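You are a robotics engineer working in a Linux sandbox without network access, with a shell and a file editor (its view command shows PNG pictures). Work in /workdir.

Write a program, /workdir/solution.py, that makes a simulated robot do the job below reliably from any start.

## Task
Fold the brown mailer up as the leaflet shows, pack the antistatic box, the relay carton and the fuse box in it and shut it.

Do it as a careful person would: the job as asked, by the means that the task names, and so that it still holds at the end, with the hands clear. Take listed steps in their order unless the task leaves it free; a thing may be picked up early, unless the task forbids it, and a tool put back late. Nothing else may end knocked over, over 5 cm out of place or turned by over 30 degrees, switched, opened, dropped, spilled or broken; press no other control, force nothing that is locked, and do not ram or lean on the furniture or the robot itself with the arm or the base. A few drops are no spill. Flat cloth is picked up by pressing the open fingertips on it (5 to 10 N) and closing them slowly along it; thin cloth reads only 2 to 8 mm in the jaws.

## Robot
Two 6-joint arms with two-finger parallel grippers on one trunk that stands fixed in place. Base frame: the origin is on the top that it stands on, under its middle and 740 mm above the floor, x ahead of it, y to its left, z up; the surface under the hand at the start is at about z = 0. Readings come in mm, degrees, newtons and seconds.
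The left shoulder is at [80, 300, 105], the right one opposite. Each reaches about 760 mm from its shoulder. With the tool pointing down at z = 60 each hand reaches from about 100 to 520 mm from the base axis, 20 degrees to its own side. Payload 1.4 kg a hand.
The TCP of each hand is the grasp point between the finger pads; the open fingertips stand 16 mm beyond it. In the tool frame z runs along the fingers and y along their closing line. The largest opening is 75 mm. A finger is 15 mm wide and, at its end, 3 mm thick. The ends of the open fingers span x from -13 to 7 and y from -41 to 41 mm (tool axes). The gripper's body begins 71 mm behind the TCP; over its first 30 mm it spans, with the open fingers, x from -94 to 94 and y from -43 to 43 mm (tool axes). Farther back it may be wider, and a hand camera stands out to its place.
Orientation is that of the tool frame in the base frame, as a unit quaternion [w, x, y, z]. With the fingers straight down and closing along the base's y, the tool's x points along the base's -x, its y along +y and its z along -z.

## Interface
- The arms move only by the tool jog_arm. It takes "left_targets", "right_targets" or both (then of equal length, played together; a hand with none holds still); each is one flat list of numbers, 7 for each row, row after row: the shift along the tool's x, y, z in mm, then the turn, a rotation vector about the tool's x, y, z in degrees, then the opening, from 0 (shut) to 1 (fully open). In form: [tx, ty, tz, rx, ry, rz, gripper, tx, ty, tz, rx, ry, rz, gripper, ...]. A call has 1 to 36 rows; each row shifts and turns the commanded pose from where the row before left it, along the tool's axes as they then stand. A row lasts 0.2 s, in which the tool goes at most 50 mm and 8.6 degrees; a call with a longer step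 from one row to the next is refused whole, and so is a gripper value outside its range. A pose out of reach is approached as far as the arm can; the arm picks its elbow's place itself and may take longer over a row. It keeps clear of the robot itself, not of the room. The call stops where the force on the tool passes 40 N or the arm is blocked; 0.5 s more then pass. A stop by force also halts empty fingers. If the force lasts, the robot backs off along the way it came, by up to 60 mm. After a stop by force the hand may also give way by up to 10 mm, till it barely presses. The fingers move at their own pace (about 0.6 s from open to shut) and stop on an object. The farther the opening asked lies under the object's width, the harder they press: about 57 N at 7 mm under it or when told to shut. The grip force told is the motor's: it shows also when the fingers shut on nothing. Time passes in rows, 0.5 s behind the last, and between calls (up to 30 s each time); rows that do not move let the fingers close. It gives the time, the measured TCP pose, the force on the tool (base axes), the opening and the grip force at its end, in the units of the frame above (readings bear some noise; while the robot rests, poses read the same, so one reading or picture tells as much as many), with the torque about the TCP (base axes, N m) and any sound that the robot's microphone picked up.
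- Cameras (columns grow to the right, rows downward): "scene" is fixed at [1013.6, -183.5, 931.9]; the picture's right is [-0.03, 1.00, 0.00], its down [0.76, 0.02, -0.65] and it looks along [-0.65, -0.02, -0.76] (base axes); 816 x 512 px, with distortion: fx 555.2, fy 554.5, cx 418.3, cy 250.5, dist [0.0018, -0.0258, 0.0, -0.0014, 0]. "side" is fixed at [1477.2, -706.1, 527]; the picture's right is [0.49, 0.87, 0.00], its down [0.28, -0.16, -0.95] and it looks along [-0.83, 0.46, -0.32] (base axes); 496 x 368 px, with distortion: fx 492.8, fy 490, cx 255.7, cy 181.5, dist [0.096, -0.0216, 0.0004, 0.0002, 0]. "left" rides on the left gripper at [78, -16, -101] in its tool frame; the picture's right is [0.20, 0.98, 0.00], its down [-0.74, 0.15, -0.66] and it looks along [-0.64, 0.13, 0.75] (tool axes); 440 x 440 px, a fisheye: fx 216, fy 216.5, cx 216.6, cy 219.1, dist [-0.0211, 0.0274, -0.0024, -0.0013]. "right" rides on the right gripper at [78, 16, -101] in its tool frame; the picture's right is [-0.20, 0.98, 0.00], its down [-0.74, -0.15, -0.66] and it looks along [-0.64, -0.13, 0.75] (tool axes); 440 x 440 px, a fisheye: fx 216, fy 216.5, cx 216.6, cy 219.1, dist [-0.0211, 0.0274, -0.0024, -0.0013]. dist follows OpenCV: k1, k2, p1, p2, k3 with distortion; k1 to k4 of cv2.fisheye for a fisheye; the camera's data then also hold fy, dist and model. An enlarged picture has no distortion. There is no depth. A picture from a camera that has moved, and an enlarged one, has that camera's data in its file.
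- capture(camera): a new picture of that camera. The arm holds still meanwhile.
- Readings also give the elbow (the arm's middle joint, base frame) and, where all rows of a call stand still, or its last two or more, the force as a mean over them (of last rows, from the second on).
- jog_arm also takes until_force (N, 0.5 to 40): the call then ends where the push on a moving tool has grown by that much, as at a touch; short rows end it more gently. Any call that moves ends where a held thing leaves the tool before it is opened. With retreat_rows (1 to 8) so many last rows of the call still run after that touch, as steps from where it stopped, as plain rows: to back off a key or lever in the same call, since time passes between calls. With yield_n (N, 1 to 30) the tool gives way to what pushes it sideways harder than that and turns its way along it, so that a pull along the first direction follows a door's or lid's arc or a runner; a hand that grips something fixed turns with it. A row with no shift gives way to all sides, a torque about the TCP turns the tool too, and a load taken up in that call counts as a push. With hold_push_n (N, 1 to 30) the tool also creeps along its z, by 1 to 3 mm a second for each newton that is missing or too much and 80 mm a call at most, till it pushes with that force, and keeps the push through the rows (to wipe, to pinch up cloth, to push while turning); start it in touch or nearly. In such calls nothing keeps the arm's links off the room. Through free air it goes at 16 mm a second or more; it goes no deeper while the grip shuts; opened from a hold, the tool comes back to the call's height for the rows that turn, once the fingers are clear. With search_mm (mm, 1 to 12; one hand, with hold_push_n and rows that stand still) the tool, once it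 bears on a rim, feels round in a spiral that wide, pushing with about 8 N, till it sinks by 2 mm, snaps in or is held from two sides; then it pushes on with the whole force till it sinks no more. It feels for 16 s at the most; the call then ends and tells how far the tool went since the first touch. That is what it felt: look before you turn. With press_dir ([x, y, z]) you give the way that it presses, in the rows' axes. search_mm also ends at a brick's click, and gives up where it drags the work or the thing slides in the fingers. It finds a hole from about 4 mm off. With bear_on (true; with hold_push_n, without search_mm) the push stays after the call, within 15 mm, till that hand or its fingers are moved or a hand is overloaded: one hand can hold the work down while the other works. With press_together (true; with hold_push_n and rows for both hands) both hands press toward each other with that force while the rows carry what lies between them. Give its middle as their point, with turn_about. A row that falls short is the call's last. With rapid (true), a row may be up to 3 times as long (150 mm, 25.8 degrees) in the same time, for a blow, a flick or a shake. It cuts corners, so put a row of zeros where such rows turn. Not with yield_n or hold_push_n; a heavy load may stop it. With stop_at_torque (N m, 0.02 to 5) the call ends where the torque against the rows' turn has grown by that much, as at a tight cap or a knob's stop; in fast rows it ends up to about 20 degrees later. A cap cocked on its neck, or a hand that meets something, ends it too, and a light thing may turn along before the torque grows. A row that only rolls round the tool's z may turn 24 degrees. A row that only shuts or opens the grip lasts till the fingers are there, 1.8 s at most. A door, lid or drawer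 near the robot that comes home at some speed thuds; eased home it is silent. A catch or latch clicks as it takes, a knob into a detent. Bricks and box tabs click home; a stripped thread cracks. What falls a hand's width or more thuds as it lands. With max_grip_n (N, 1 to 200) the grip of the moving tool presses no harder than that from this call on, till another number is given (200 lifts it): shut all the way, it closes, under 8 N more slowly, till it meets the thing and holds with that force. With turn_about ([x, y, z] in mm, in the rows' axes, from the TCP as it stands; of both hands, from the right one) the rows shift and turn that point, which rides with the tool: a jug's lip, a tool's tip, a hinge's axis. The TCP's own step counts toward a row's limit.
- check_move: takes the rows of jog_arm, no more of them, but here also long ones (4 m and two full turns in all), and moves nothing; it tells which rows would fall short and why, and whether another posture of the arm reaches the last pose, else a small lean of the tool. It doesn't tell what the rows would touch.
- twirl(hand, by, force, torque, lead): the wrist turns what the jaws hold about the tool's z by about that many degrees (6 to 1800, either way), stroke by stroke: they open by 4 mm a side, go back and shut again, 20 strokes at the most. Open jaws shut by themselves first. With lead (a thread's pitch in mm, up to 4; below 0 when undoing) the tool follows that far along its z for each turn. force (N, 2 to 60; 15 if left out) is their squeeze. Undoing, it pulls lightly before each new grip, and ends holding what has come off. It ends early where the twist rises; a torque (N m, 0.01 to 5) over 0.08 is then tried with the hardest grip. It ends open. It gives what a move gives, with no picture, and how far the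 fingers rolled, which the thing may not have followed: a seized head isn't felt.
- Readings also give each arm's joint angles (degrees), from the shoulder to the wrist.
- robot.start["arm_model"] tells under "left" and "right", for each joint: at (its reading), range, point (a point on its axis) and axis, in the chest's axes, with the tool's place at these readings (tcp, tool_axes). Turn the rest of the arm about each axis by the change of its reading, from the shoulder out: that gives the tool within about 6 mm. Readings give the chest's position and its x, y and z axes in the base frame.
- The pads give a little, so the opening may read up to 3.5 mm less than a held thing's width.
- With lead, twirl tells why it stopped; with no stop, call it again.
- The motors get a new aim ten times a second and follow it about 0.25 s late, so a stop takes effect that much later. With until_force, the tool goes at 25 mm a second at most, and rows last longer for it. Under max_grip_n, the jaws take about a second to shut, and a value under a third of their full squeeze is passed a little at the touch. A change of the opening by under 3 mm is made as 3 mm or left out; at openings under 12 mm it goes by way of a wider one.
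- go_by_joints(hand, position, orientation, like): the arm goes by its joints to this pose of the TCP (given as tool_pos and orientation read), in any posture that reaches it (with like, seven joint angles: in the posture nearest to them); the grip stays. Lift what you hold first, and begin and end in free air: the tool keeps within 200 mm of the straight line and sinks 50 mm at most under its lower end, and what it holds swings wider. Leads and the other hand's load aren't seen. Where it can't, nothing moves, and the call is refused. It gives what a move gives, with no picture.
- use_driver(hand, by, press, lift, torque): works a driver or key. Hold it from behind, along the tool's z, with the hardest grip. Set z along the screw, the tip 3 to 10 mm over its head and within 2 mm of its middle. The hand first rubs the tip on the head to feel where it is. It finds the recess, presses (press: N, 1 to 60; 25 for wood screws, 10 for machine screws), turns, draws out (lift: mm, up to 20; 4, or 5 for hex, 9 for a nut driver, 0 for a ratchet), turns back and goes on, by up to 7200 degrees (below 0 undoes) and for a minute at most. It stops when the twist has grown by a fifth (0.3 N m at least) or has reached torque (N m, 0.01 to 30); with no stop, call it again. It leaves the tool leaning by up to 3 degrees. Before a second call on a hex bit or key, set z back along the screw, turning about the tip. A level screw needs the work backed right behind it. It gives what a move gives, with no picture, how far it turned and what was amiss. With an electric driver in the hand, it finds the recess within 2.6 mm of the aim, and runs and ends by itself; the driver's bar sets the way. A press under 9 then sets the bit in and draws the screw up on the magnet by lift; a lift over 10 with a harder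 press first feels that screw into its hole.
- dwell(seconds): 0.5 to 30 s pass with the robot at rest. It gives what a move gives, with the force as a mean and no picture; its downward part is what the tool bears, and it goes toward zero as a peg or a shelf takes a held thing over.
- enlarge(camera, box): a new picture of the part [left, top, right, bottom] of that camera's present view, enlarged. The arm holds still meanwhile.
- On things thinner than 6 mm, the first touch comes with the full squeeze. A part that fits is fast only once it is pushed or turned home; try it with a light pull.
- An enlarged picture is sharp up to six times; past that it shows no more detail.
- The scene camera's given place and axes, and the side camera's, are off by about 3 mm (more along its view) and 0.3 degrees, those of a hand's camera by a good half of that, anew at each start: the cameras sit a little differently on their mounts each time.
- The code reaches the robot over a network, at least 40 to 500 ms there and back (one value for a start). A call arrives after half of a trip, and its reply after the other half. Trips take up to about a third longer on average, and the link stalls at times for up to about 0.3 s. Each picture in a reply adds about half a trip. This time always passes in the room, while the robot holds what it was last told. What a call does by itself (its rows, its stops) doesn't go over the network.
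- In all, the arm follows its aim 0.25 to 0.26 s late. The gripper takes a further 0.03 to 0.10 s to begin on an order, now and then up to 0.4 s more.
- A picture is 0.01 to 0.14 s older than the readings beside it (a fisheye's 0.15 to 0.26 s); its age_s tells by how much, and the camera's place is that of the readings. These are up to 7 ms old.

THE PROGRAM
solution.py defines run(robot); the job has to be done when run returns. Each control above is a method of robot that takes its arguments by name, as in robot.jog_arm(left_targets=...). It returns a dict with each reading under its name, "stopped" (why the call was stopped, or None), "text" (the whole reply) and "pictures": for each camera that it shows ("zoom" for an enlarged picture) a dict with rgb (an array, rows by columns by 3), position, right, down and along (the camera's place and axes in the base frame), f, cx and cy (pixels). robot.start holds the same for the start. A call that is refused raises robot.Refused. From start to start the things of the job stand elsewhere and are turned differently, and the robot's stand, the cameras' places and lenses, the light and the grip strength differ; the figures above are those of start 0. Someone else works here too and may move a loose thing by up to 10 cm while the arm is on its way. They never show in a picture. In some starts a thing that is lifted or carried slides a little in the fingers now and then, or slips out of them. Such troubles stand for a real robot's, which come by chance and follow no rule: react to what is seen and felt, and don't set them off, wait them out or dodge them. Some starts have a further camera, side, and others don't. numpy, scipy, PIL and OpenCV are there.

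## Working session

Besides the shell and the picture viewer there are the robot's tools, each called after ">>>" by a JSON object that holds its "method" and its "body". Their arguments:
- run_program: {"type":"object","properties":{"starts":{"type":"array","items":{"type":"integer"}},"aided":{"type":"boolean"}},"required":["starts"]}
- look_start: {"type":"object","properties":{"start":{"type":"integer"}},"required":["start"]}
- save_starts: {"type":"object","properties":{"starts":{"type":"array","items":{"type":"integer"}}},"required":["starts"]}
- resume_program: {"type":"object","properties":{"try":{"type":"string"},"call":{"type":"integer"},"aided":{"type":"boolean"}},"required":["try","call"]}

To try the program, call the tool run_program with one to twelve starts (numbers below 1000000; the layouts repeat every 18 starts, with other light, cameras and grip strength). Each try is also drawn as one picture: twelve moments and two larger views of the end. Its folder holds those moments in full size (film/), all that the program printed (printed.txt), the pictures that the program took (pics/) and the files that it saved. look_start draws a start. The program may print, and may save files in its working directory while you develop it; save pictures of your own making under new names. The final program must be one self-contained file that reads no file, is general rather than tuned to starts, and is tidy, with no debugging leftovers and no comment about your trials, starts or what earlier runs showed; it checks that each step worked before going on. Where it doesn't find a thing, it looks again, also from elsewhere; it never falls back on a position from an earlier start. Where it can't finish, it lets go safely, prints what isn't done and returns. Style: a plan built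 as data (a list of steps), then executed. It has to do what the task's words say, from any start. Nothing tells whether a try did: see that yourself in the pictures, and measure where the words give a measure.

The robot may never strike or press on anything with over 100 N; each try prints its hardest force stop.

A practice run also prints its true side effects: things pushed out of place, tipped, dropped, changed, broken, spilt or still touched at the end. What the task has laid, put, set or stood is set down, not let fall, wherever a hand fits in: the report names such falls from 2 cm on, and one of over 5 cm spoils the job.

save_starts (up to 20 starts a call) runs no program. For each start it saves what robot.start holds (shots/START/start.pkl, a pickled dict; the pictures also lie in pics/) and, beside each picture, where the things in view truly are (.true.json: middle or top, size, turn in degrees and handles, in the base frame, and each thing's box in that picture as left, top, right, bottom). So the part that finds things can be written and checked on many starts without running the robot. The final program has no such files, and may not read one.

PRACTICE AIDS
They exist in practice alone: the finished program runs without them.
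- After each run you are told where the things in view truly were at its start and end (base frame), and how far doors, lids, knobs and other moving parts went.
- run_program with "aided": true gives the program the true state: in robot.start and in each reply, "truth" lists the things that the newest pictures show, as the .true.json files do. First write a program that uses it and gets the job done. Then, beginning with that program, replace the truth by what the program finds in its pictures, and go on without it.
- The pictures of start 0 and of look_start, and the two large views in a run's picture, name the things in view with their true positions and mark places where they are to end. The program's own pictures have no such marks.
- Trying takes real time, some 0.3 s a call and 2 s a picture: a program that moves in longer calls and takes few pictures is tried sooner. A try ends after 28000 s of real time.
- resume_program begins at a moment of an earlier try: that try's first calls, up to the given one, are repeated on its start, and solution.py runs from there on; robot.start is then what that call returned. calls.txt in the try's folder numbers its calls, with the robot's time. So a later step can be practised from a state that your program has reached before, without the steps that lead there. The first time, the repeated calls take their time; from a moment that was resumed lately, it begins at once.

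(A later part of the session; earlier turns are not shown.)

```bash
cd /workdir; cat src/job.py
```

```text
from fold import *


# ---------------------------------------------------------------- the job

STAGES = ((388, 65, 82), (290, 32, 90), (365, 35, 90))      # x, y, yaw of the mailer, worked left of the middle
SLOTS = {"antistatic box": (31, 26), "relay carton": (-48, -30), "fuse box": (42, -32)}     # X toward the packing hand
LANES = ((0, disc(185, 200, 45)), (1, disc(50, -175, 55)), (2, disc(160, 115, 72)), (2, disc(295, 168, 22)),
         (2, disc(258, -12, 28)))            # stage, and where the hands come low in it


def grasp(flip, pitch):
    """The tool's pose in an item's frame: closing across its width, the wrist pitched toward the camera."""
    return at((0, 0, 3.5 + 6 * abs(sin(pitch))), lean(flip, pitch, flip))


class Job:
    def __init__(self, robot):
        self.rig = Rig(robot)
        self.eyes = Eyes(self.rig)
        self.hands = {h: Hand(self, h) for h in HANDS}
        self.items = [Item(name, *spec) for name, spec in ITEMS.items()]
        self.M = self.table = self.packer = self.near = self.far = None
        self.angles, self.locks = dict.fromkeys(PANELS, 0.0), {"+": 0, "-": 0}
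        self.stage, self.measured, self.lanes, self.carried = -1, False, LANES, None

    def note(self, *args):
        pass

    # ---- finding things

    def survey(self):
        """Find blank, table and items, and choose where to work."""
        views = [self.eyes.capture("scene")]
        self.M, share = find_blank(views)
        if share < 0.6:
            self.rig.move(**{h: [Way(at((240, 420 * s, 130), lean(180, 10, 180)), straight=False)] for h, s in zip(HANDS, (1, -1))})
            views += [self.eyes.capture(c) for c in self.eyes.fixed]
            self.M, share = find_blank(views)
            if share < 0.5:
                raise Failed("the flat mailer is nowhere to be seen")
        views = self.calibrate(((300, 150, 140, 0), (380, 160, 120, 50), (270, 190, 170, -45)))
        self.rig.move(still=1, **{h: [Way(at((310, 320 * s, 150), lean(180, 5, 180)), straight=False)] for h, s in zip(HANDS, (1, -1))})
        ends = [self.eyes.capture(c) for c in (*HANDS, "scene")]
        self.table = find_table([v for v in views if v.camera == "scene"] + ends)
        if self.table is None:
            raise Failed("the table is not to be seen")
        self.packer = self.hands["right"]
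        for item in self.items:
            if not self.spot(item, views + ends):
                self.search(item)
        away = -1 if np.mean([item.T[1, 3] for item in self.items]) > self.M[1, 3] else 1
        self.packer = self.hands["right" if away > 0 else "left"]
        support = lambda s: min(depth(self.table, p) for p in apply(self.stages(s)[2], [(100, -20, 0), (-100, -20, 0), (0, -60, 0)]))
        side = away if support(away) > min(5, support(-away)) else -away
        self.places = self.stages(side)
        self.near, self.far = (self.hands[h] for h in HANDS[::side])

    @staticmethod
    def stages(side):
        return [place(x, side * y, 90 + side * (yaw - 90)) for x, y, yaw in STAGES]

    def calibrate(self, stations):
        """Look at the flat blank from several sides, and learn from that where it and the hands truly are."""
        middle, views = apply(self.M, (0, 40, 0)), []
        for x, y, z, roll in stations:
            ways = {}
            for h, s in zip(HANDS, (1, -1)):
                p = np.array([x, s * np.clip(s * middle[1] + y, -50, 400), z])
                tilt = np.degrees(np.arctan2(np.linalg.norm((p - middle)[:2]), z + 60))
                ways[h] = [Way(at(p, lean(bearing(p - middle), min(tilt, 55), 180 + s * roll)), 75, straight=False)]
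            self.rig.move(still=1, **ways)
            views += [self.eyes.capture(c) for c in (*HANDS, "scene")]
        M, share = find_blank(views[-1:])
        if share > 0.6 and np.linalg.norm(apply(M, (0, 40, 0)) - middle) > 35:
            self.M = M
            raise Failed("the mailer has been moved")
        views += [v for v in (self.eyes.enlarge(c, apply(self.M, lifted(1.1 * BLANK))) for c in self.eyes.fixed) if v]
        self.M = self.eyes.calibrate(views, self.M)
        return views

    def measure_flat(self):
        self.calibrate(((330, 150, 120, 0), (400, 170, 110, 55), (300, 230, 90, -50), (260, 140, 160, 60), (400, 260, 100, 10)))
        self.measured = True

    def spot(self, item, views, z=0, near=None):
        """Take the item's pose from the best of those views that agree on it."""
        found = [f for f in (find_item(v, item, front_part(self.table, 150), z, near) for v in views) if f and f[1] < 4.5]
        backers = lambda T: sum(np.linalg.norm(T[:3, 3] - other[:3, 3]) < 25 for other, _ in found)
        if found:
            item.T = min(found, key=lambda f: f[1] - 1.5 * backers(f[0]))[0]
        return bool(found)

    def search(self, item):
        hand = self.packer
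        for x, y, toward, tilt in ((300, 300, 180, 10), (380, 380, 160, 35), (220, 420, 180, 5), (380, 200, 150, 35), (230, 190, 110, 25)):
            s = hand.sign
            hand.go(Way(at((x, s * y, 150), lean(s * toward, tilt, 180)), 75, straight=False), still=1)
            if self.spot(item, [self.eyes.capture(c) for c in (hand.name, *self.eyes.fixed)]):
                return
        raise Failed(f"the {item.name} is nowhere to be seen")

    def look(self, expected=None):
        """Stand both hands off and measure where the mailer lies and how its creases stand."""
        for farther in (0, 50, 0):
            self.rig.move(still=1, **{h: [hand.home(farther)] for h, hand in self.hands.items()})
            for arm in self.rig.arm.values():
                arm.recover()
            upright = self.angles["back"] > 30 or "back" in (expected or {})
            extent = apply(self.M, [(x, y, 0) for x in (-260, 260) for y in (-150, 150)] + [(0, 150, 260 * upright), (0, 330 * (self.angles["back"] < 30), 0)])
            views = [self.eyes.capture(h) for h in HANDS] + [self.eyes.enlarge(c, extent) for c in self.eyes.fixed]
            if self.measure([view for view in views if view], expected or {}):
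                return
        raise Failed("the mailer can't be made out")

    def measure(self, views, expected):
        fit = track(self.eyes, views, self.M, self.angles, expected)
        self.note(f"share {fit.share:.2f}")
        if fit.share < 0.5:
            return False
        for item in filter(self.is_in_box, self.items):
            item.T = fit.M @ inv(self.M) @ item.T
        self.M = fit.M
        self.angles.update(fit.angles)
        for h, hand in self.hands.items():
            hand.arm.correct(self.eyes.errors[h][6:] + fit.errors[h])
            self.locks[hand.side] *= is_rolled(self.angles, hand.side)
        return True

    # ---- moving things about

    def room(self, item):
        """For each cell of the table, how far it is from where this item would be in the way."""
        taken = [other.outline() for other in self.items if other is not item]
        stops = [self.M] + self.places[self.stage + 1:]
        for i, (A, B) in enumerate(zip(stops, stops[1:] + stops[-1:])):
            outline = BLANK if self.stage + i < 0 else np.minimum(BLANK, (250, 90))
            taken += [apply(blend(A, B, s), lifted(outline)) for s in np.linspace(0, 1, 12)]
        taken += [apply(self.places[stage], lifted(lane * (s, 1))) for stage, lane in self.lanes if stage >= self.stage for s in (1, -1)]
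        taken += [disc(0, 0, 60), disc(60, 300, 70), disc(60, -300, 70)]
        taken += [np.array([(25, y), (95, y), (95, 2 * y), (25, 2 * y)]) for y in (200, -200)]
        free = cv2.dilate(cover([self.table]), np.ones((7, 7))) & (1 - cover(taken))
        return cv2.distanceTransform(free, cv2.DIST_L2, 5) * CELL

    @staticmethod
    def margin(item, room, x, y, yaw):
        """The least room round the item and the fingers beside it, if it lay at (x, y, yaw)."""
        length, width = item.size[:2] / 2
        points = [(a * length, b * width) for a in (-1, -0.5, 0, 0.5, 1) for b in (-1, 0, 1)] + [(0, width + 10), (0, -width - 10)]
        cells = (np.stack([x, y], -1)[..., None, :] + apply(place(0, 0, yaw), lifted(points))[:, :2] - CORNER) / CELL
        cells = np.clip(np.round(cells).astype(int), 0, np.array(room.shape) - 1)
        return room[cells[..., 0], cells[..., 1]].min(-1)

    def grasps(self, T, pitches):
        """The grasps by which the packing hand can take up an item that lies at T."""
        for pitch in pitches:
            for flip in (0, 180):
                if self.can_reach(T @ grasp(flip, pitch)):
                    yield grasp(flip, pitch)

    def can_reach(self, T):
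        return all(self.packer.arm.solve(pose(z * UP) @ T) is not None for z in (0, 45))

    def is_ready(self, item):
        """Out of the mailer's way, and lying so that it can be packed."""
        return self.margin(item, self.room(item), *item.T[:2, 3], heading(item.T)) > 5 and any(True for _ in self.grasps(item.T, [20]))

    def parking(self, item, held):
        """A free place where an item that is held by grasp `held` can be set down and taken up again."""
        room, shoulder = self.room(item), self.packer.arm.points[0, :2]
        x, y = CELLS[::2, ::2, 0].ravel(), CELLS[::2, ::2, 1].ravel()
        radius = np.hypot(x - shoulder[0], y - shoulder[1])
        within = (radius > 175) & (radius < 470) & (x > 130) & (cover([front_part(self.table, 190)])[::2, ::2].ravel() > 0)
        x, y, radius = x[within], y[within], radius[within]
        ample, options = np.clip(room[::2, ::2].ravel()[within].max() / 5, 12, 25), []
        aside = 0.05 * (np.abs(y) - 0.6 * x) - 0.1 * np.maximum(radius - 340, 0)
        for yaw in range(0, 360, 15):
            camera = wrap(yaw + heading(held) - np.degrees(np.arctan2(y - shoulder[1], x - shoulder[0])) - 180)
            margin = self.margin(item, room, x, y, yaw)
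            score = np.minimum(margin, ample) + aside - 0.02 * np.maximum(np.abs(camera) - 55, 0)
            options += [(score[i], x[i], y[i], yaw) for i in np.flatnonzero((margin > 9) & (np.abs(camera) < 95))]
        tried = []
        for _, *spot in sorted(options, reverse=True):
            if all(np.abs(np.subtract(spot, old)).max() > 20 for old in tried):
                tried.append(spot)
                if self.can_reach(place(*spot) @ held) and any(True for _ in self.grasps(place(*spot), [20])):
                    return place(*spot)
                if len(tried) > 25:
                    break
        return None

    def approach(self, item, choose):
        """Hover over the item as `choose` says, and look again until it lies where it was thought to."""
        hand = self.packer
        for _ in range(4):
            held = choose()
            if held is None:
                return None
            before = item.T
            hand.reach(Way(pose(55 * UP) @ before @ held, 75, straight=False), within=2.5)
            if not self.spot(item, [self.eyes.capture(hand.name)], near=before[:3, 3]):
                hand.lift(150)
                self.search(item)
            turn = wrap(heading(item.T) - heading(before))
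            item.T = item.T @ place(0, 0, 180 * (abs(turn) > 90))
            if np.linalg.norm(item.T[:3, 3] - before[:3, 3]) < 15 and abs(wrap(heading(item.T) - heading(before))) < 12:
                return held
        raise Failed(f"the {item.name} doesn't keep its place")

    def pick(self, item, held, height):
        hand, T = self.packer, item.T @ held
        width = item.size[1] / held[1, 1] ** 2           # more than the item's own where it is taken askew
        hand.reach(Way(pose(24 * UP) @ T, min(75, width + 22)))
        hand.reach(Way(T), speed=80)
        if hand.grip(0, 25, 6) > width + 4:
            raise Failed(f"the {item.name} lies crooked in the fingers")
        self.check_held(item)
        self.carried = item, T
        hand.go(Way(pose(25 * UP) @ T), Way(pose(height * UP) @ T), speed=120)
        self.check_held(item)

    def holds(self, item):
        return self.packer.arm.opening > item.size[1] - 6 and self.packer.arm.squeeze > 3

    def check_held(self, item):
        if not self.holds(item):
            raise Failed(f"the {item.name} is not in the fingers")

    def put(self, item, T, opening, height):
        """Lower the tool to pose T, let the item go and rise."""
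        hand = self.packer
        hand.reach(Way(pose(12 * UP) @ T), speed=100)
        self.check_held(item)
        hand.go(Way(T, force=-1.0 * UP), speed=40, still=2)
        self.carried = None
        hand.grip(min(75, max(item.size[1], hand.arm.opening) + opening), 200)
        hand.go(Way(T), Way(T @ pose((0, 0, -height))), speed=100)

    def set_aside(self, item):
        """Carry the item to a free place, taking it askew if it can't be reached otherwise; False if there is no way yet."""
        def choose():
            for skew in (place(0, 0, angle) for angle in (0, 13, -13, 26, -26)):
                for held in self.grasps(item.T @ skew, (20, 0, 35, -15, 43)):
                    goal[:] = [self.parking(item, skew @ held)]
                    if goal[0] is not None:
                        return skew @ held

        goal = []
        held = self.approach(item, choose)
        if held is None:
            return False
        self.pick(item, held, 55)
        item.T = goal[0]
        self.packer.go(Way(pose(55 * UP) @ item.T @ held, straight=False))
        self.put(item, item.T @ held, 16, 60)
        return True

    def clear_one(self, items):
        """Set aside one of the items that isn't ready."""
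        if any(self.set_aside(item) for item in items if not self.is_ready(item)):
            return
        if not self.lanes:
            raise Failed("a thing can't be taken up, or there is no free place for it")
        self.lanes = ()

    def press_points(self, goal, daring):
        """Two points of the mailer, and tool axes, by which the hands can slide it to `goal`; `daring` (mm) narrows the margins."""
        path = [blend(self.M, goal, s) for s in (0, 0.25, 0.5, 0.75, 1)]
        flat = self.angles["back"] < 30
        points = [(x, y, 3) for x in range(-210, 211, 30) for y in range(-105, 300, 30) if depth(BLANK, (x, y)) > 27] if flat else \
                 [(hand.sign * x, y, z) for hand in self.hands.values() for x, y, z in
                  ([(105, y, 71) for y in (-45, -25, daring - 25)] if self.angles["outer" + hand.side] > 60 else
                   [(85, 0, 3), (125, 0, 3), (140, 0, 3), (85, -25, 3), (140, -35, 3)])]
        points = np.reshape([p for p in points if all(depth(self.table, q) > 12 - daring / 4 and np.linalg.norm(q) > 170 - daring
                                                      for q in (apply(M, p) for M in path))], (-1, 3))
        tracks, usable = np.array([apply(M, points) for M in path]), {}
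        for h in HANDS:
            radius = np.linalg.norm((tracks - self.rig.arm[h].points[0])[..., :2], axis=-1)
            usable[h] = np.flatnonzero((radius.min(0) > 235 - 1.5 * daring) & (radius.max(0) < 500 + daring))
        score = lambda i, j: min((tracks[:, i, 1] - tracks[:, j, 1]).min(), 290) - 0.3 * np.linalg.norm((points[i] + points[j]) / 2 - (0, 20, 3))
        for pair in sorted(((i, j) for i in usable["left"] for j in usable["right"]), key=lambda pair: -score(*pair))[:15]:
            if (tracks[:, pair[0], 1] - tracks[:, pair[1], 1]).min() < 165 - daring / 2:
                continue
            choice = {}
            for h, i, s in zip(HANDS, pair, (1, -1)):
                arm = self.rig.arm[h]
                out = (tracks[:, i] - arm.points[0])[:, :2]
                tilt = np.interp(np.linalg.norm(out, axis=1).max(), (300, 500), (8, 25))
                R = lean(bearing(-out[2]), tilt, bearing(-out[2])) if flat else lean(90 * s, 20, 90 * s + 8 * s)
                if all(arm.solve(at(p, R), 50 - daring / 2) is not None for p in tracks[::2, i]):
                    choice[h] = (points[i], R)
            if len(choice) == 2:
                return choice
        return None

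    def slide(self, stage):
        """Press on the mailer with both hands and slide it to the place of this stage, or as far as they can."""
        for daring, share in product((0, 40), (1, 0.7, 0.45, 0.25)):
            goal = blend(self.M, self.places[stage], 1.1 * share)
            choice = self.press_points(goal, daring)
            if choice:
                break
        else:
            raise Failed("the hands can't slide the mailer from where it lies")
        start, move, force = self.M, self.rig.move, 9
        on = lambda h, M, shift=0: at(apply(M, choice[h][0]) + shift, choice[h][1])
        move(still=1, **{h: [Way(on(h, start, 110 * UP), 0, straight=False), Way(on(h, start, 14 * UP))] for h in HANDS})
        move(speed=50, still=1, **{h: [Way(on(h, start)), Way(on(h, start), force=-force * UP)] for h in HANDS})
        lag = lambda h, M: (apply(M, choice[h][0]) - self.rig.arm[h].tip()) * (1, 1, 0)
        off = {h: -lag(h, start) for h in HANDS}
        push = {h: 0.35 * force * unit(lag(h, goal) + off[h] + 1e-6) - force * UP for h in HANDS}
        move(speed=70, still=1, **{h: [Way(on(h, blend(start, goal, s), off[h]), force=push[h]) for s in (0.02, 0.25, 0.5, 0.75, 1)] for h in HANDS})
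        extra = dict.fromkeys(HANDS, 0)
        for _ in range(3):
            left = {h: lag(h, goal) + off[h] for h in HANDS}
            self.note(f"slide {choice['left'][0]} {choice['right'][0]} {left['left']} {left['right']} z {[self.rig.arm[h].tip()[2].round() for h in HANDS]}")
            if max(np.linalg.norm(v) for v in left.values()) < 3:
                break
            extra = {h: extra[h] + left[h] for h in HANDS}
            move(speed=40, still=1, **{h: [Way(on(h, goal, off[h] + extra[h]), force=push[h])] for h in HANDS})
        now = {h: self.rig.arm[h].true() for h in HANDS}
        move(speed=100, **{h: [Way(now[h], force=-force * UP), Way(now[h]), Way(pose(105 * UP) @ now[h])] for h in HANDS})
        self.M, self.stage = blend(start, goal, 0.88), max(self.stage, stage - (share < 1))

    def is_at(self, stage, within=14):
        return np.linalg.norm(apply(inv(self.M) @ self.places[stage], [(-150, 0, 0), (150, 0, 0)]) - [(-150, 0, 0), (150, 0, 0)], axis=1).max() < within

    def has_strayed(self):
        """Whether the mailer ought to be slid back to its place, and can be."""
        closed = all(map(self.is_locked, self.hands.values()))
        return not self.is_at(self.stage, 50 if closed else 35) and not any(map(self.is_half_up, self.hands.values()))

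    def pack(self, item):
        """Take the item up and lay it in its place in the box, the wrist leaning away from the nearest wall."""
        hand, (x, y) = self.packer, SLOTS[item.name]
        beside = Way(at((270, 290 * hand.sign, 115), lean(180, 8, 180)), straight=False)
        hand.go(beside)
        held = self.approach(item, lambda: next(self.grasps(item.T, [20]), None))
        if held is None:
            return self.clear_one([item])
        self.pick(item, held, 110)
        roll = 15 * np.sign(y)
        T = pose((x, y, 3 + item.size[1] / 2 * sin(15)), rot([roll, 0, 0])) @ grasp(0, 20)
        over = lambda p, opening=None: hand.to(p, T[:3, :3], opening)
        hand.go(beside, hand.to((205, -25, 125), lean(0, 25, 0), straight=False))
        self.check_held(item)
        hand.reach(over((x + 8, 0.3 * y, 105)))
        self.check_held(item)
        hand.go(hand.way(T @ pose((0, 0, -30))), speed=80)
        self.put(item, hand.way(T).T, 9, 55)
        item.T = self.M @ pose((hand.sign * x, y, 3))
        hand.go(over((x - 5, 0, 110), 75), still=2)
        seen = self.spot(item, [self.eyes.capture(hand.name)], 3, item.T[:3, 3])
        hand.go(over((x + 35, 0, 120)), hand.to((205, -25, 140), lean(0, 35, 20)))
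        if not seen:
            self.search(item)

    def is_in_box(self, item):
        return self.stage == 2 and (np.abs(apply(inv(self.M), item.T[:3, 3])[:2]) < (100, 65)).all()

    def is_packed(self, item):
        corners = apply(inv(self.M), lifted(item.outline()))
        return np.abs(corners[:, 0]).max() < 99 and corners[:, 1].min() > -64 and corners[:, 1].max() < 70

    # ---- the steps that fold

    def hold_floor(self, hand, y=-12):
        hand.hold((38, y, 3), lean(0, 32, 0), 18, 36)

    def hold_rim(self, hand, y=-38, opening=36):
        for x in (95, 87):
            hand.hold((x, y, 68), lean(0, 62, 0), 18, opening, EDGE)
            self.note("rim", hand)
            if hand.lag()[2] > -12:
                return
            hand.lift()
        raise Failed("the hand slips off the side wall")

    def other(self, hand):
        return self.near if hand is self.far else self.far

    def ear(self, hand, wall):
        loose = not is_rolled(self.angles, self.other(hand).side)
        self.hold_floor(self.other(hand), 24 if loose and wall == "back" else -12)      # there a finger keeps the wall from tipping in
        fold_ear(hand, wall, self.angles[wall], self.angles[wall + " ear" + hand.side], 170 if loose else 163)
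        self.other(hand).lift()

    def overhangs(self, hand):
        """Whether the end of the side panel lies beyond the table's edge."""
        return depth(self.table, apply(hand.world(), (238, -6, 0))) < -4

    def is_loose(self, hand):
        """Whether fingers can get under the end of the side panel."""
        ends = [apply(frame("inner" + hand.side, self.angles), (248 * hand.sign, 0, 0))[2], self.angles["outer" + hand.side] - 15]
        return self.overhangs(hand) or max(ends) > 10

    def stand(self, hand):
        self.hold_floor(self.other(hand))
        raise_side(hand, self.overhangs(hand))
        self.other(hand).lift()

    def side(self, hand):
        holder, rolled = self.other(hand), is_rolled(self.angles, hand.side)
        if rolled or is_rolled(self.angles, holder.side):
            self.hold_floor(holder)
        else:
            hold_front(holder, self.angles["front"])
        self.rig.heard = ""
        if rolled:
            hand.reach(at_side(hand, 85, 110, 0, 36, straight=False), at_side(hand, 85, 26, 0, 36))
        else:
            roll_side(hand)
        lock_side(hand)
        holder.lift(opening=36)
        self.locks[hand.side] += max(self.rig.heard.count("click"), 0.7)

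    def is_half_up(self, hand):
        return self.angles["outer" + hand.side] > 10 and not self.is_locked(hand)

    def is_locked(self, hand):
        """Both tabs have clicked, or the wall has been pressed home three times."""
        return self.locks[hand.side] >= 2

    def on_lid(self, hand, action):
        self.hold_rim(self.other(hand))
        action(hand, self.angles["lid"] + self.angles["back"] - 89)
        self.other(hand).lift()

    def shut(self):
        self.hold_rim(self.near, -46, 18)
        shut_lid(self.far, self.near, self.angles["lid"] + self.angles["back"] - 89, self.angles["tuck"])

    def let_go(self):
        """After a mishap: put back what is carried, open the fingers and draw the hands away, the one that presses last."""
        for hand in sorted(self.hands.values(), key=lambda hand: np.abs(hand.arm.bend).max()):
            arm = hand.arm
            for escape in (-30 * arm.true()[:3, 2], 20 * UP + 30 * unit((arm.tip() - arm.points[0]) * (1, 1, 0))):
                try:
                    hand.ease()
                    if hand is self.packer and self.carried and self.holds(self.carried[0]):
                        item, T = self.carried
                        hand.lift()
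                        hand.go(Way(pose(100 * UP) @ T, straight=False))
                        self.put(item, T, 16, 30)
                    hand.grip(min(75, arm.opening + 25), 200, 3)
                    hand.go(Way(pose(escape) @ arm.true()), speed=80)
                    hand.lift()
                    break
                except Failed:
                    continue
```

```bash
cd /workdir; cat src/core.py src/hand.py src/plan.py src/head.txt
```

```text
import re
from functools import partial
from itertools import product
import numpy as np, cv2
from scipy.spatial.transform import Rotation
from scipy.optimize import least_squares
from scipy.ndimage import gaussian_filter1d

HANDS = ("left", "right")
UP = np.array([0.0, 0.0, 1.0])
TIP = np.array([1.5, 0.0, 16.0])             # end of the shut fingers, tool axes
JOINTS = [0, 1, 3, 4, 5, 6]                  # the readings that belong to real joints
STIFFNESS = np.array([80, 80, 80, 10, 10, 10.0])       # N m / rad
STICTION = np.array([0.16, 0.17, 0.25, 0.24, 0.22, 0.18])   # degrees that a joint trails
MARGIN = np.array([[2, 56, 20, 2, 9, 2.0], [2, 2, 2, 2, 9, 2.0]])     # degrees kept from the joints' ends
TRUNK = [(0 * UP, 70 * UP, 55), (0 * UP, 700 * UP, 25)]


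def sin(a): return np.sin(np.radians(a))
def cos(a): return np.cos(np.radians(a))
def unit(v): return np.asarray(v, float) / np.linalg.norm(v)
def wrap(a): return (a + 180) % 360 - 180
def rot(v): return cv2.Rodrigues(np.radians(np.asarray(v, float)))[0]
def rotvec(R): return np.degrees(Rotation.from_matrix(R).as_rotvec())
def apply(T, P): return np.asarray(P, float) @ T[:3, :3].T + T[:3, 3]
def inv(T): return pose(-T[:3, :3].T @ T[:3, 3], T[:3, :3].T)
def place(x, y, yaw): return pose((x, y, 0), rot([0, 0, yaw]))
def bearing(v): return np.degrees(np.arctan2(v[1], v[0]))
def heading(T): return bearing(T[:3, 0])


def pose(p=(0, 0, 0), R=None):
    T = np.eye(4)
    T[:3, 3] = p
    if R is not None:
        T[:3, :3] = R
    return T


def blend(A, B, s):
    turn = rotvec(A[:3, :3].T @ B[:3, :3])
    return pose(A[:3, 3] + s * (B[:3, 3] - A[:3, 3]), A[:3, :3] @ rot(s * turn))


def axes(z, x):
    z = unit(z)
    x = unit(np.asarray(x, float) - np.dot(x, z) * z)
    return np.c_[x, np.cross(z, x), z]


def lean(toward, tilt, camera):
    """Tool axes: fingers down, camera at azimuth `camera`, then the wrist tilted to azimuth `toward`."""
    return rot(np.array([-sin(toward), cos(toward), 0]) * tilt) @ axes(-UP, (cos(camera), sin(camera), 0))


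def at(p, R, tip=TIP):
    """The tool pose with axes R that puts the tool's point `tip` at p."""
    return pose(np.asarray(p, float) - R @ tip, R)


def to_segment(points, a, b):
    """Distances of points from the segment a-b."""
    share = np.clip((points - a) @ (b - a) / ((b - a) @ (b - a) + 1e-9), 0, 1)
    return np.linalg.norm(points - a - share[..., None] * (b - a), axis=-1)


class Failed(Exception):
    """A step did not work."""


class Way:
    """A point of a path: true tool pose, opening (mm), and a force to be put on the point `tip`."""

    def __init__(self, T=None, grip=None, force=None, tip=TIP, straight=True):
        self.T, self.grip, self.force, self.tip, self.straight = T, grip, force, tip, straight


class Arm:
    def __init__(self, name, model, reading):
        self.name = name
        self.zero = np.array(model["at"])[JOINTS]
        self.limits = np.array(model["range"], float)[JOINTS]
        self.points = np.array(model["point"])[JOINTS] + [0, 0, 105]
        self.axes = np.array([unit(a) for a in np.array(model["axis"])[JOINTS]])
        u, _, v = np.linalg.svd(np.array(model["tool_axes"]).T)
        self.tool = pose(np.array(model["tcp"]) + [0, 0, 105], u @ v)
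        self.offset = np.zeros(6)            # true joint angles less the readings
        self.trim = np.zeros(6)
        self.read(reading)
        self.grip = min(75.0, self.opening)
        self.restart()
        self.adrift = False

    def read(self, r):
        w, x, y, z = r[self.name + "_orientation"]
        self.measured = pose(r[self.name + "_tool_pos"], Rotation.from_quat([x, y, z, w]).as_matrix())
        self.q = np.array(r[self.name + "_joint angles"])[JOINTS]
        self.opening = r[self.name + "_opening"]
        self.squeeze = r[self.name + "_finger_force"]

    def restart(self):
        """The robot has dropped its aim and goes on from where it stands."""
        self.command, self.adrift = self.measured, True
        self.goal, self.bend, self.drag = self.q + self.offset, np.zeros(6), np.zeros(6)

    def recover(self):
        """At rest in free air: after a stop, learn from where the arm stands what the robot now aims at."""
        if self.adrift:
            self.command = self.fk(self.q + self.drag) @ inv(self.fk(self.q)) @ self.measured
            self.trim, self.adrift = np.zeros(6), False

    def correct(self, offset):
        self.goal, self.offset = self.goal - self.offset + offset, offset

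    def chain(self, q):
        R, t, points, turn_axes = np.eye(3), np.zeros(3), [], []
        for p, a, angle in zip(self.points, self.axes, q - self.zero):
            points.append(R @ p + t)
            turn_axes.append(R @ a)
            Q = rot(a * angle)
            t, R = t + R @ (p - Q @ p), R @ Q
        return pose(t, R) @ self.tool, np.array(points), np.array(turn_axes)

    def fk(self, q):
        return self.chain(q)[0]

    def ik(self, T, q=None, tip=TIP):
        """True joint angles for pose T; at a joint's end the tip's place goes before the tool's turn."""
        low, high = self.limits[:, 0] + self.offset + MARGIN[0], self.limits[:, 1] + self.offset - MARGIN[1]
        q = np.clip(self.goal if q is None else q, low, high)
        for _ in range(60):
            F, P, A = self.chain(q)
            x = apply(F, tip)
            error = np.r_[apply(T, tip) - x, 40 * np.radians(rotvec(T[:3, :3] @ F[:3, :3].T))]
            J = np.vstack([np.cross(A, x - P).T, 40 * A.T])
            for _ in range(2):
                step = np.degrees(np.linalg.solve(J.T @ J + 4 * np.eye(6), J.T @ error))
                held = ((q <= low) & (step < 0)) | ((q >= high) & (step > 0))
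                if not held.any():
                    break
                J[:, held] = 0
            q = np.clip(q + step * min(1, 20 / (np.abs(step).max() + 1e-9)), low, high)
            if np.abs(step).max() < 0.005:
                break
        return q

    def links(self, q):
        """The arm as capsules (end, end, radius): foot, upper arm, then forearm, wrist and gripper."""
        T, P, A = self.chain(q)
        side = 18 if self.name == "right" else -18
        gripper = [((-44, 0, -95), (-44, 0, -150), 33), ((-78, -48, -78), (-78, 48, -78), 20), ((-10, -48, -78), (-10, 48, -78), 20),
                   ((86, side, -110), (-15, 0, -135), 18), ((86, side, -102), (86, side, -116), 22)]
        return [(P[0] * (1, 1, 0), P[0] * (1, 1, 0) + 110 * UP, 52), (P[1], P[2], 36), (P[2], P[3], 42),
                (P[4] - 55 * A[4], P[4] + 35 * A[4], 36)] + [(apply(T, a), apply(T, b), r) for a, b, r in gripper]

    def clearance(self, q):
        """How far (mm) wrist and gripper keep from the arm's own foot and upper arm and from the trunk."""
        links = self.links(q)
        points = np.array([(a, (a + b) / 2, b) for a, b, _ in links[3:]])
        radii = np.array([[r] for _, _, r in links[3:]])
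        return min((to_segment(points, a, b) - radii - r).min() for a, b, r in links[:2] + TRUNK)

    def miss(self, q, T):
        """How far joint angles q leave the tool from pose T, in millimetres and degrees together."""
        D = inv(T) @ self.fk(q)
        return np.linalg.norm(apply(D, TIP) - TIP) + np.linalg.norm(rotvec(D[:3, :3]))

    def posture(self, T, tip=TIP):
        """Joint angles for pose T, found without regard to where the arm is."""
        turn, sense = bearing(T[:3, 3] - self.points[0]), self.axes[0, 2]
        camera = T[:3, 0] - T[2, 0] * (T[:3, 2] - UP) / (T[2, 2] - 1 - 1e-6)
        return self.ik(T, np.array([sense * turn, 15, 70, 60, 90, sense * wrap(180 + turn - bearing(camera))]), tip)

    def solve(self, T, clear=22):
        """Joint angles that reach T clear of the robot itself; None if there are none."""
        q = self.posture(T)
        return q if self.miss(q, T) < 1.5 and self.clearance(q) > clear else None

    def true(self):
        return self.fk(self.q + self.offset) @ inv(self.fk(self.q)) @ self.measured

    def tip(self, tip=TIP):
        return apply(self.true(), tip)

    def yielding(self, q, force, tip):
        """How far the soft joints give when the point `tip` presses with `force`."""
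        if force is None:
            return np.zeros(6)
        T, P, A = self.chain(q)
        return np.degrees(np.cross(A, apply(T, tip) - P) @ np.asarray(force, float) / 1000 / STIFFNESS)

    def pull(self, gain, limit):
        """Trim the aim by a share of what the joints lag."""
        self.trim = np.clip(self.trim + gain * (self.goal - self.offset - self.q), -limit, limit)

    def aim(self):
        """What the arm was last told: true joint angles, their give under the force wanted, and the opening."""
        return self.goal, self.bend, self.grip

    def leg(self, aim, way):
        """The stretch from `aim` to `way`: a function of 0..1 that gives aims."""
        first, start, grip = aim
        knots, end = [first], start
        if way.T is not None and way.straight:
            shift, A = pose(way.tip), self.fk(first)
            count = int(max(np.linalg.norm(way.T[:3, 3] - A[:3, 3]) / 25, np.linalg.norm(rotvec(A[:3, :3].T @ way.T[:3, :3])) / 12)) + 1
            for i in range(1, count + 1):
                knots.append(self.ik(blend(A @ shift, way.T @ shift, i / count) @ inv(shift), knots[-1], way.tip))
        elif way.T is not None:
            last = min((self.ik(way.T, first, way.tip), self.posture(way.T, way.tip)), key=lambda q: self.miss(q, way.T))
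            heights = [apply(self.fk(q), TIP)[2] for q in (first, last)]
            for s in np.linspace(0, 1, 7)[1:]:
                q = first + s * (last - first)
                sag = np.interp(s, (0, 1), heights) - apply(self.fk(q), TIP)[2]
                knots.append(self.ik(pose(sag * UP) @ self.fk(q), q) if sag > 1 else q)
        if way.T is not None or way.force is not None:
            end = self.yielding(knots[-1], way.force, way.tip)
        places, grip = np.linspace(0, 1, len(knots)), grip if way.grip is None else way.grip
        return lambda s: (np.array([np.interp(s, places, joint) for joint in np.transpose(knots)]), start + s * (end - start), grip)

    def row(self, q, bend, grip):
        """The jog row that takes the arm on to the true joint angles q, allowing for give and friction."""
        self.drag = np.clip(self.drag + 0.5 * (q - self.goal), -STICTION, STICTION)
        self.goal, self.bend, self.grip = q, bend, grip
        target = q + bend + self.drag + self.trim - self.offset
        target = self.fk(np.clip(target, self.limits[:, 0] + 0.5, self.limits[:, 1] - 0.5))
        step = inv(self.command) @ target
        step = blend(np.eye(4), step, 1 / max(1, np.linalg.norm(step[:3, 3]) / 49, np.linalg.norm(rotvec(step[:3, :3])) / 8.5))
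        self.command = self.command @ step
        return [*step[:3, 3], *rotvec(step[:3, :3]), grip / 75]


class Rig:
    """Moves the two arms through true poses."""

    def __init__(self, robot):
        self.robot, self.heard = robot, ""
        self.arm = {h: Arm(h, robot.start["arm_model"][h], robot.start) for h in HANDS}

    def move(self, speed=200, turn=36, still=0, squeeze=None, **paths):
        """Lead each named hand along its list of Ways, both in step, then wait `still` rows.

        The move is taken up again where card has sprung out of the fingers, and more gently where a press was too hard."""
        aims = self.aims(paths, speed, turn, still)
        for _ in range(6):
            stopped, aims = self.play(aims, squeeze)
            if not stopped:
                return
            hard = [h for h in HANDS if re.search(rf"\({h} hand\): the (force|arm was blocked)", stopped) and np.abs(aims[h][0][1]).max() > 2.5]
            if not hard and "left the tool" not in stopped:
                break
            for h, arm in self.arm.items():
                rest = [(q, bend * (0.75 if h in hard else 1), grip) for q, bend, grip in aims[h]]
                q, bend, grip = rest[0]
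                aims[h] = [(arm.goal + s * (q - arm.goal), s * bend, grip) for s in (0.2, 0.4, 0.6, 0.8)] + rest
        raise Failed("the arm stopped: " + stopped)

    def aims(self, paths, speed, turn, still):
        """For each hand, its aims at every row of the move."""
        aims, marks = {h: [self.arm[h].aim()] for h in paths}, np.linspace(0, 1, 25)
        for i in range(max(map(len, paths.values()))):
            legs = {h: self.arm[h].leg(aims[h][-1], path[i] if i < len(path) else Way()) for h, path in paths.items()}
            time = np.full(24, 1e-3)
            for h, leg in legs.items():
                angles = [sum(leg(s)[:2]) for s in marks]
                poses = [self.arm[h].fk(q) for q in angles]
                steps = [inv(A) @ B for A, B in zip(poses, poses[1:])]
                time = np.max([time, [np.linalg.norm(D[:3, 3]) / speed for D in steps],
                               [np.linalg.norm(rotvec(D[:3, :3])) / turn for D in steps],
                               np.abs(np.diff(angles, axis=0)).max(1) / 70], axis=0)
            time = np.r_[0, np.cumsum(time)]
            for s in np.interp(np.linspace(0, time[-1], int(np.ceil(time[-1] / 0.19)) + 1)[1:], time, marks):
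                for h, leg in legs.items():
                    aims[h].append(leg(s))
        return {h: each[1:] + each[-1:] * still for h, each in aims.items()}

    def play(self, aims, squeeze):
        """Send the aims as rows. Returns why the robot stopped, if it did, and both hands' aims from there on."""
        count = max(map(len, aims.values()))
        for first in range(0, count, 36):
            before = {h: (self.arm[h].command, *self.arm[h].aim()) for h in aims}
            options = {h + "_targets": [float(x) for aim in each[first:first + 36] for x in self.arm[h].row(*aim)] for h, each in aims.items()}
            if squeeze is not None:
                options["max_grip_n"] = squeeze
            try:
                reply = self.robot.jog_arm(**options)
            except self.robot.Refused as refusal:
                for h, state in before.items():
                    self.arm[h].command, self.arm[h].goal, self.arm[h].bend, self.arm[h].grip = state
                raise Failed(f"the move was refused: {refusal}")
            for arm in self.arm.values():
                arm.read(reply)
            self.heard += reply["text"].partition("heard:")[2].partition("\n")[0]
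            if reply["stopped"]:
                row = re.search(r"row (\d+)", reply["stopped"])
                done = min(first + (int(row[1]) - 1 if row else 0), count - 1)
                rest = {h: aims.get(h, [arm.aim()] * count)[done:] for h, arm in self.arm.items()}
                for arm in self.arm.values():
                    arm.restart()
                return reply["stopped"], rest
            for h, short in re.findall(r"(left|right) hand out of reach.*?short by (\d+)", reply["text"]):
                self.arm[h].adrift = True
                if int(short) > 8:
                    raise Failed(f"the {h} hand can't reach")
        return None, {}

    def settle(self, *hands, within=1.2):
        """In free air: trim the aim until the hands stand where they should."""
        for _ in range(3):
            off = [h for h in hands if np.linalg.norm(self.arm[h].tip() - apply(self.arm[h].fk(self.arm[h].goal), TIP)) > within]
            if not off:
                return
            for h in off:
                self.arm[h].pull(0.8, 1)
            self.move(still=1, **{h: [Way()] for h in off})
from track import *


# ---------------------------------------------------------------- a hand at the mailer

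EDGE = np.array([7.0, 0.0, 16.0])            # the corner of the fingertips on the camera's side


def finger(side, opening, x=1.5):
    """The tip of one finger, in tool axes."""
    return np.array([x, side * (opening / 2 + 1.5), 16.0])


def between(x, keys):
    """Interpolate a table {x: values}."""
    return [np.interp(x, list(keys), column) for column in zip(*keys.values())]


class Hand:
    """A hand whose poses are given in the mailer's frame as for the left hand; the right hand mirrors them."""

    def __init__(self, job, name):
        self.job, self.rig, self.name, self.arm = job, job.rig, name, job.rig.arm[name]
        self.sign = 1 if name == "left" else -1
        self.side = "+" if name == "left" else "-"

    def world(self):
        return self.job.M @ np.diag([self.sign, 1, 1, 1.0])

    def way(self, T, grip=None, force=None, tip=TIP, straight=True):
        flip = np.array([1, self.sign, 1, 1.0])
        return Way(self.world() @ T * flip, grip, None if force is None else self.world()[:3, :3] @ force, tip * flip[:3], straight)

    def to(self, p, R, grip=None, force=None, tip=TIP, straight=True):
        return self.way(at(p, R, tip), grip, force, tip, straight)

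    def local(self, T):
        return np.linalg.inv(self.world()) @ T * [1, self.sign, 1, 1.0]

    def tip(self, tip=TIP):
        return apply(self.local(self.arm.true()), tip)

    def lag(self):
        """How far the fingertips stand from their goal."""
        return self.tip() - apply(self.local(self.arm.fk(self.arm.goal)), TIP)

    def go(self, *ways, **options):
        self.rig.move(**{self.name: ways}, **options)

    def reach(self, *ways, within=1.5, **options):
        """Go through free air and come to stand exactly."""
        self.go(*ways, still=1, **options)
        self.rig.settle(self.name, within=within)

    def follow(self, way, gain):
        """Go to `way` against whatever holds the hand back."""
        self.go(way, speed=50, still=1)
        self.arm.pull(gain, 9)

    def grip(self, opening, squeeze=None, rows=4):
        self.go(Way(grip=opening), still=rows, squeeze=squeeze)
        return self.arm.opening

    def hold(self, p, R, force, opening, tip=TIP):
        """Press the mailer down at p with the fingertips."""
        p = np.array(p, float)
        self.reach(self.to([*p[:2], 115], R, opening, None, tip, False), self.to(p + 10 * UP, R, tip=tip), within=2)
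        self.go(self.to(p, R, tip=tip), self.to(p, R, None, -force * UP, tip), speed=70, still=1)

    def ease(self):
        """Stop pressing and stay there."""
        self.arm.trim = np.zeros(6)
        self.go(Way(self.arm.true()), speed=100)

    def lift(self, height=115, opening=None):
        """Ease off, open the fingers if asked to, and rise straight up."""
        T = self.arm.true()
        self.ease()
        if opening:
            self.grip(opening, 200, 3)
        self.go(Way(pose(max(height - self.arm.tip()[2], 0) * UP) @ T), speed=140)

    def home(self, farther=0):
        """The pose from which the hand's camera looks at the mailer."""
        return self.to([205 + farther, -25, 170 + farther / 2], lean(0, 45, 90), 75, straight=False)
from job import *


# ---------------------------------------------------------------- the plan

class Step:
    """`act` is repeated until `done`. `creases` gives (least, usual, most) degrees for the creases that it works on,
    and `needs` the earlier steps that must still hold."""

    def __init__(self, name, act, *args, creases=None, done=None, unless=None, needs=(), tries=3, look=True):
        self.name, self.act, self.args, self.creases = name, act, args, creases or {}
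        self.check, self.unless, self.needs, self.tries, self.look = done, unless, needs, tries, look

    def done(self, job):
        if self.unless and self.unless():
            return True
        return all(low <= job.angles[c] <= high for c, (low, _, high) in self.creases.items()) and (not self.check or self.check())


def make_plan(job):
    near, far = job.near, job.far
    plan = [
        Step("set the things aside", job.clear_one, job.items, done=lambda: all(map(job.is_ready, job.items)), tries=10, look=False),
        Step("slide the blank in front of the robot", job.slide, 0, done=lambda: job.is_at(0), tries=5),
        Step("measure it there", job.measure_flat, done=lambda: job.measured, look=False),
        Step("pry up a lid wing", pry, near, (-155.4, 207), (-1, 0), 58.4, (0, 1), 60, creases={"wing" + far.side: (17, 27, 60)}),
        Step("raise the back wall", raise_back, far, near, job.angles,
             creases={"back": (70, 83, 100), "lid": (-40, -14, 15), "back ear+": (-180, -38, 180), "back ear-": (-180, -38, 180),
                      "wing" + far.side: (-180, 6, 180)}),
        Step("draw the mailer near", job.slide, 1, done=lambda: job.is_at(1)),
        Step("pry up the front wall", pry, near, (60, -134), (0, -1), 67.4, (1, 0), 35, creases={"front": (7, 10, 120)}, tries=5),
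        Step("raise the front wall", raise_front, near, far,
             creases={"front": (77, 88, 110), "front ear+": (-180, -41, 180), "front ear-": (-180, -41, 180)}),
        Step("push the mailer out", job.slide, 2, done=lambda: job.is_at(2)),
    ]
    walls = []
    for hand in (far, near):
        k = hand.side
        before = [
            Step("fold a back ear in", job.ear, hand, "back", creases={"back ear" + k: (72, 84, 120)}),
            Step("fold a front ear in", job.ear, hand, "front", creases={"front ear" + k: (72, 84, 120)}),
            Step("pry up a side panel", pry, hand, (250, -35), (1, 0), 67, (0, 1), 40, creases={"inner" + k: (7, 13, 120)},
                 unless=partial(job.is_loose, hand)),
        ]
        stand = Step("stand a side panel up", job.stand, hand, needs=before,
                     creases={"outer" + k: (30, 50, 120), "inner" + k: (-180, 14, 180)})
        walls.append(Step("roll a side wall over and lock it", job.side, hand, done=partial(job.is_locked, hand), needs=[stand], tries=4,
                          creases={"outer" + k: (72, 90, 120), "inner" + k: (-180, 95, 180), "front": (-180, 89, 180), "back": (-180, 88, 180)}))
        plan += before + [stand, walls[-1]]
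    plan += [Step("pack the " + item.name, job.pack, item, done=partial(job.is_packed, item), needs=walls, tries=5) for item in job.items]
    flaps = [
        Step("crease the tuck flap", job.on_lid, far, crease_tuck, creases={"tuck": (58, 65, 100), "lid": (-60, -12, 22)}),
        Step("crease a lid wing", job.on_lid, near, crease_wing, creases={"wing" + near.side: (84, 92, 115)}),
        Step("crease a lid wing", job.on_lid, far, crease_wing, creases={"wing" + far.side: (84, 92, 115)}),
    ]
    tuck = Step("tuck the lid in", job.shut, creases={"lid": (72, 91, 100), "tuck": (-180, 89, 180)}, needs=walls + flaps, tries=4)
    return plan + flaps + [tuck, Step("press the lid home", press_lid, far, creases={"lid": (83, 91, 100)}, needs=[tuck])]


def carry_out(job, step):
    for _ in range(step.tries):
        if step.done(job):
            return
        for earlier in step.needs:
            carry_out(job, earlier)
        if step.creases and job.has_strayed():
            attempt(job, step, job.slide, job.stage)
            inspect(job, step, {})
        attempt(job, step, step.act, *step.args)
        if step.look:
            inspect(job, step, {crease: usual for crease, (_, usual, _) in step.creases.items()})
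    if not step.done(job):
        raise Failed(step.name)


def attempt(job, step, action, *args):
    """Whether the action goes through; if it doesn't, the hands let go."""
    try:
        action(*args)
        return True
    except Failed as trouble:
        print(f"{step.name}: {trouble}")
        job.let_go()
        return False


def inspect(job, step, expected):
    if not any(attempt(job, step, job.look, expected) for _ in range(3)):
        raise Failed(step.name)


def run(robot):
    job = Job(robot)
    plan = [Step("find the mailer and the things", job.survey, done=lambda: job.near is not None, look=False)]
    try:
        carry_out(job, plan[0])
        plan = make_plan(job)
        while plan:
            carry_out(job, plan[0])
            del plan[0]
    except Failed:
        job.let_go()
        print("Not done: " + "; ".join(step.name for step in plan))
"""Fold the flat mailer into a box, pack three things in it and shut it.

The cameras and the arms' true joint angles are calibrated on the flat blank. A plan of steps is then carried out;
after each step the mailer's pose and creases are measured again, and a step that hasn't worked is repeated.
Lengths are in mm, angles in degrees, forces in newtons.
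"""
```

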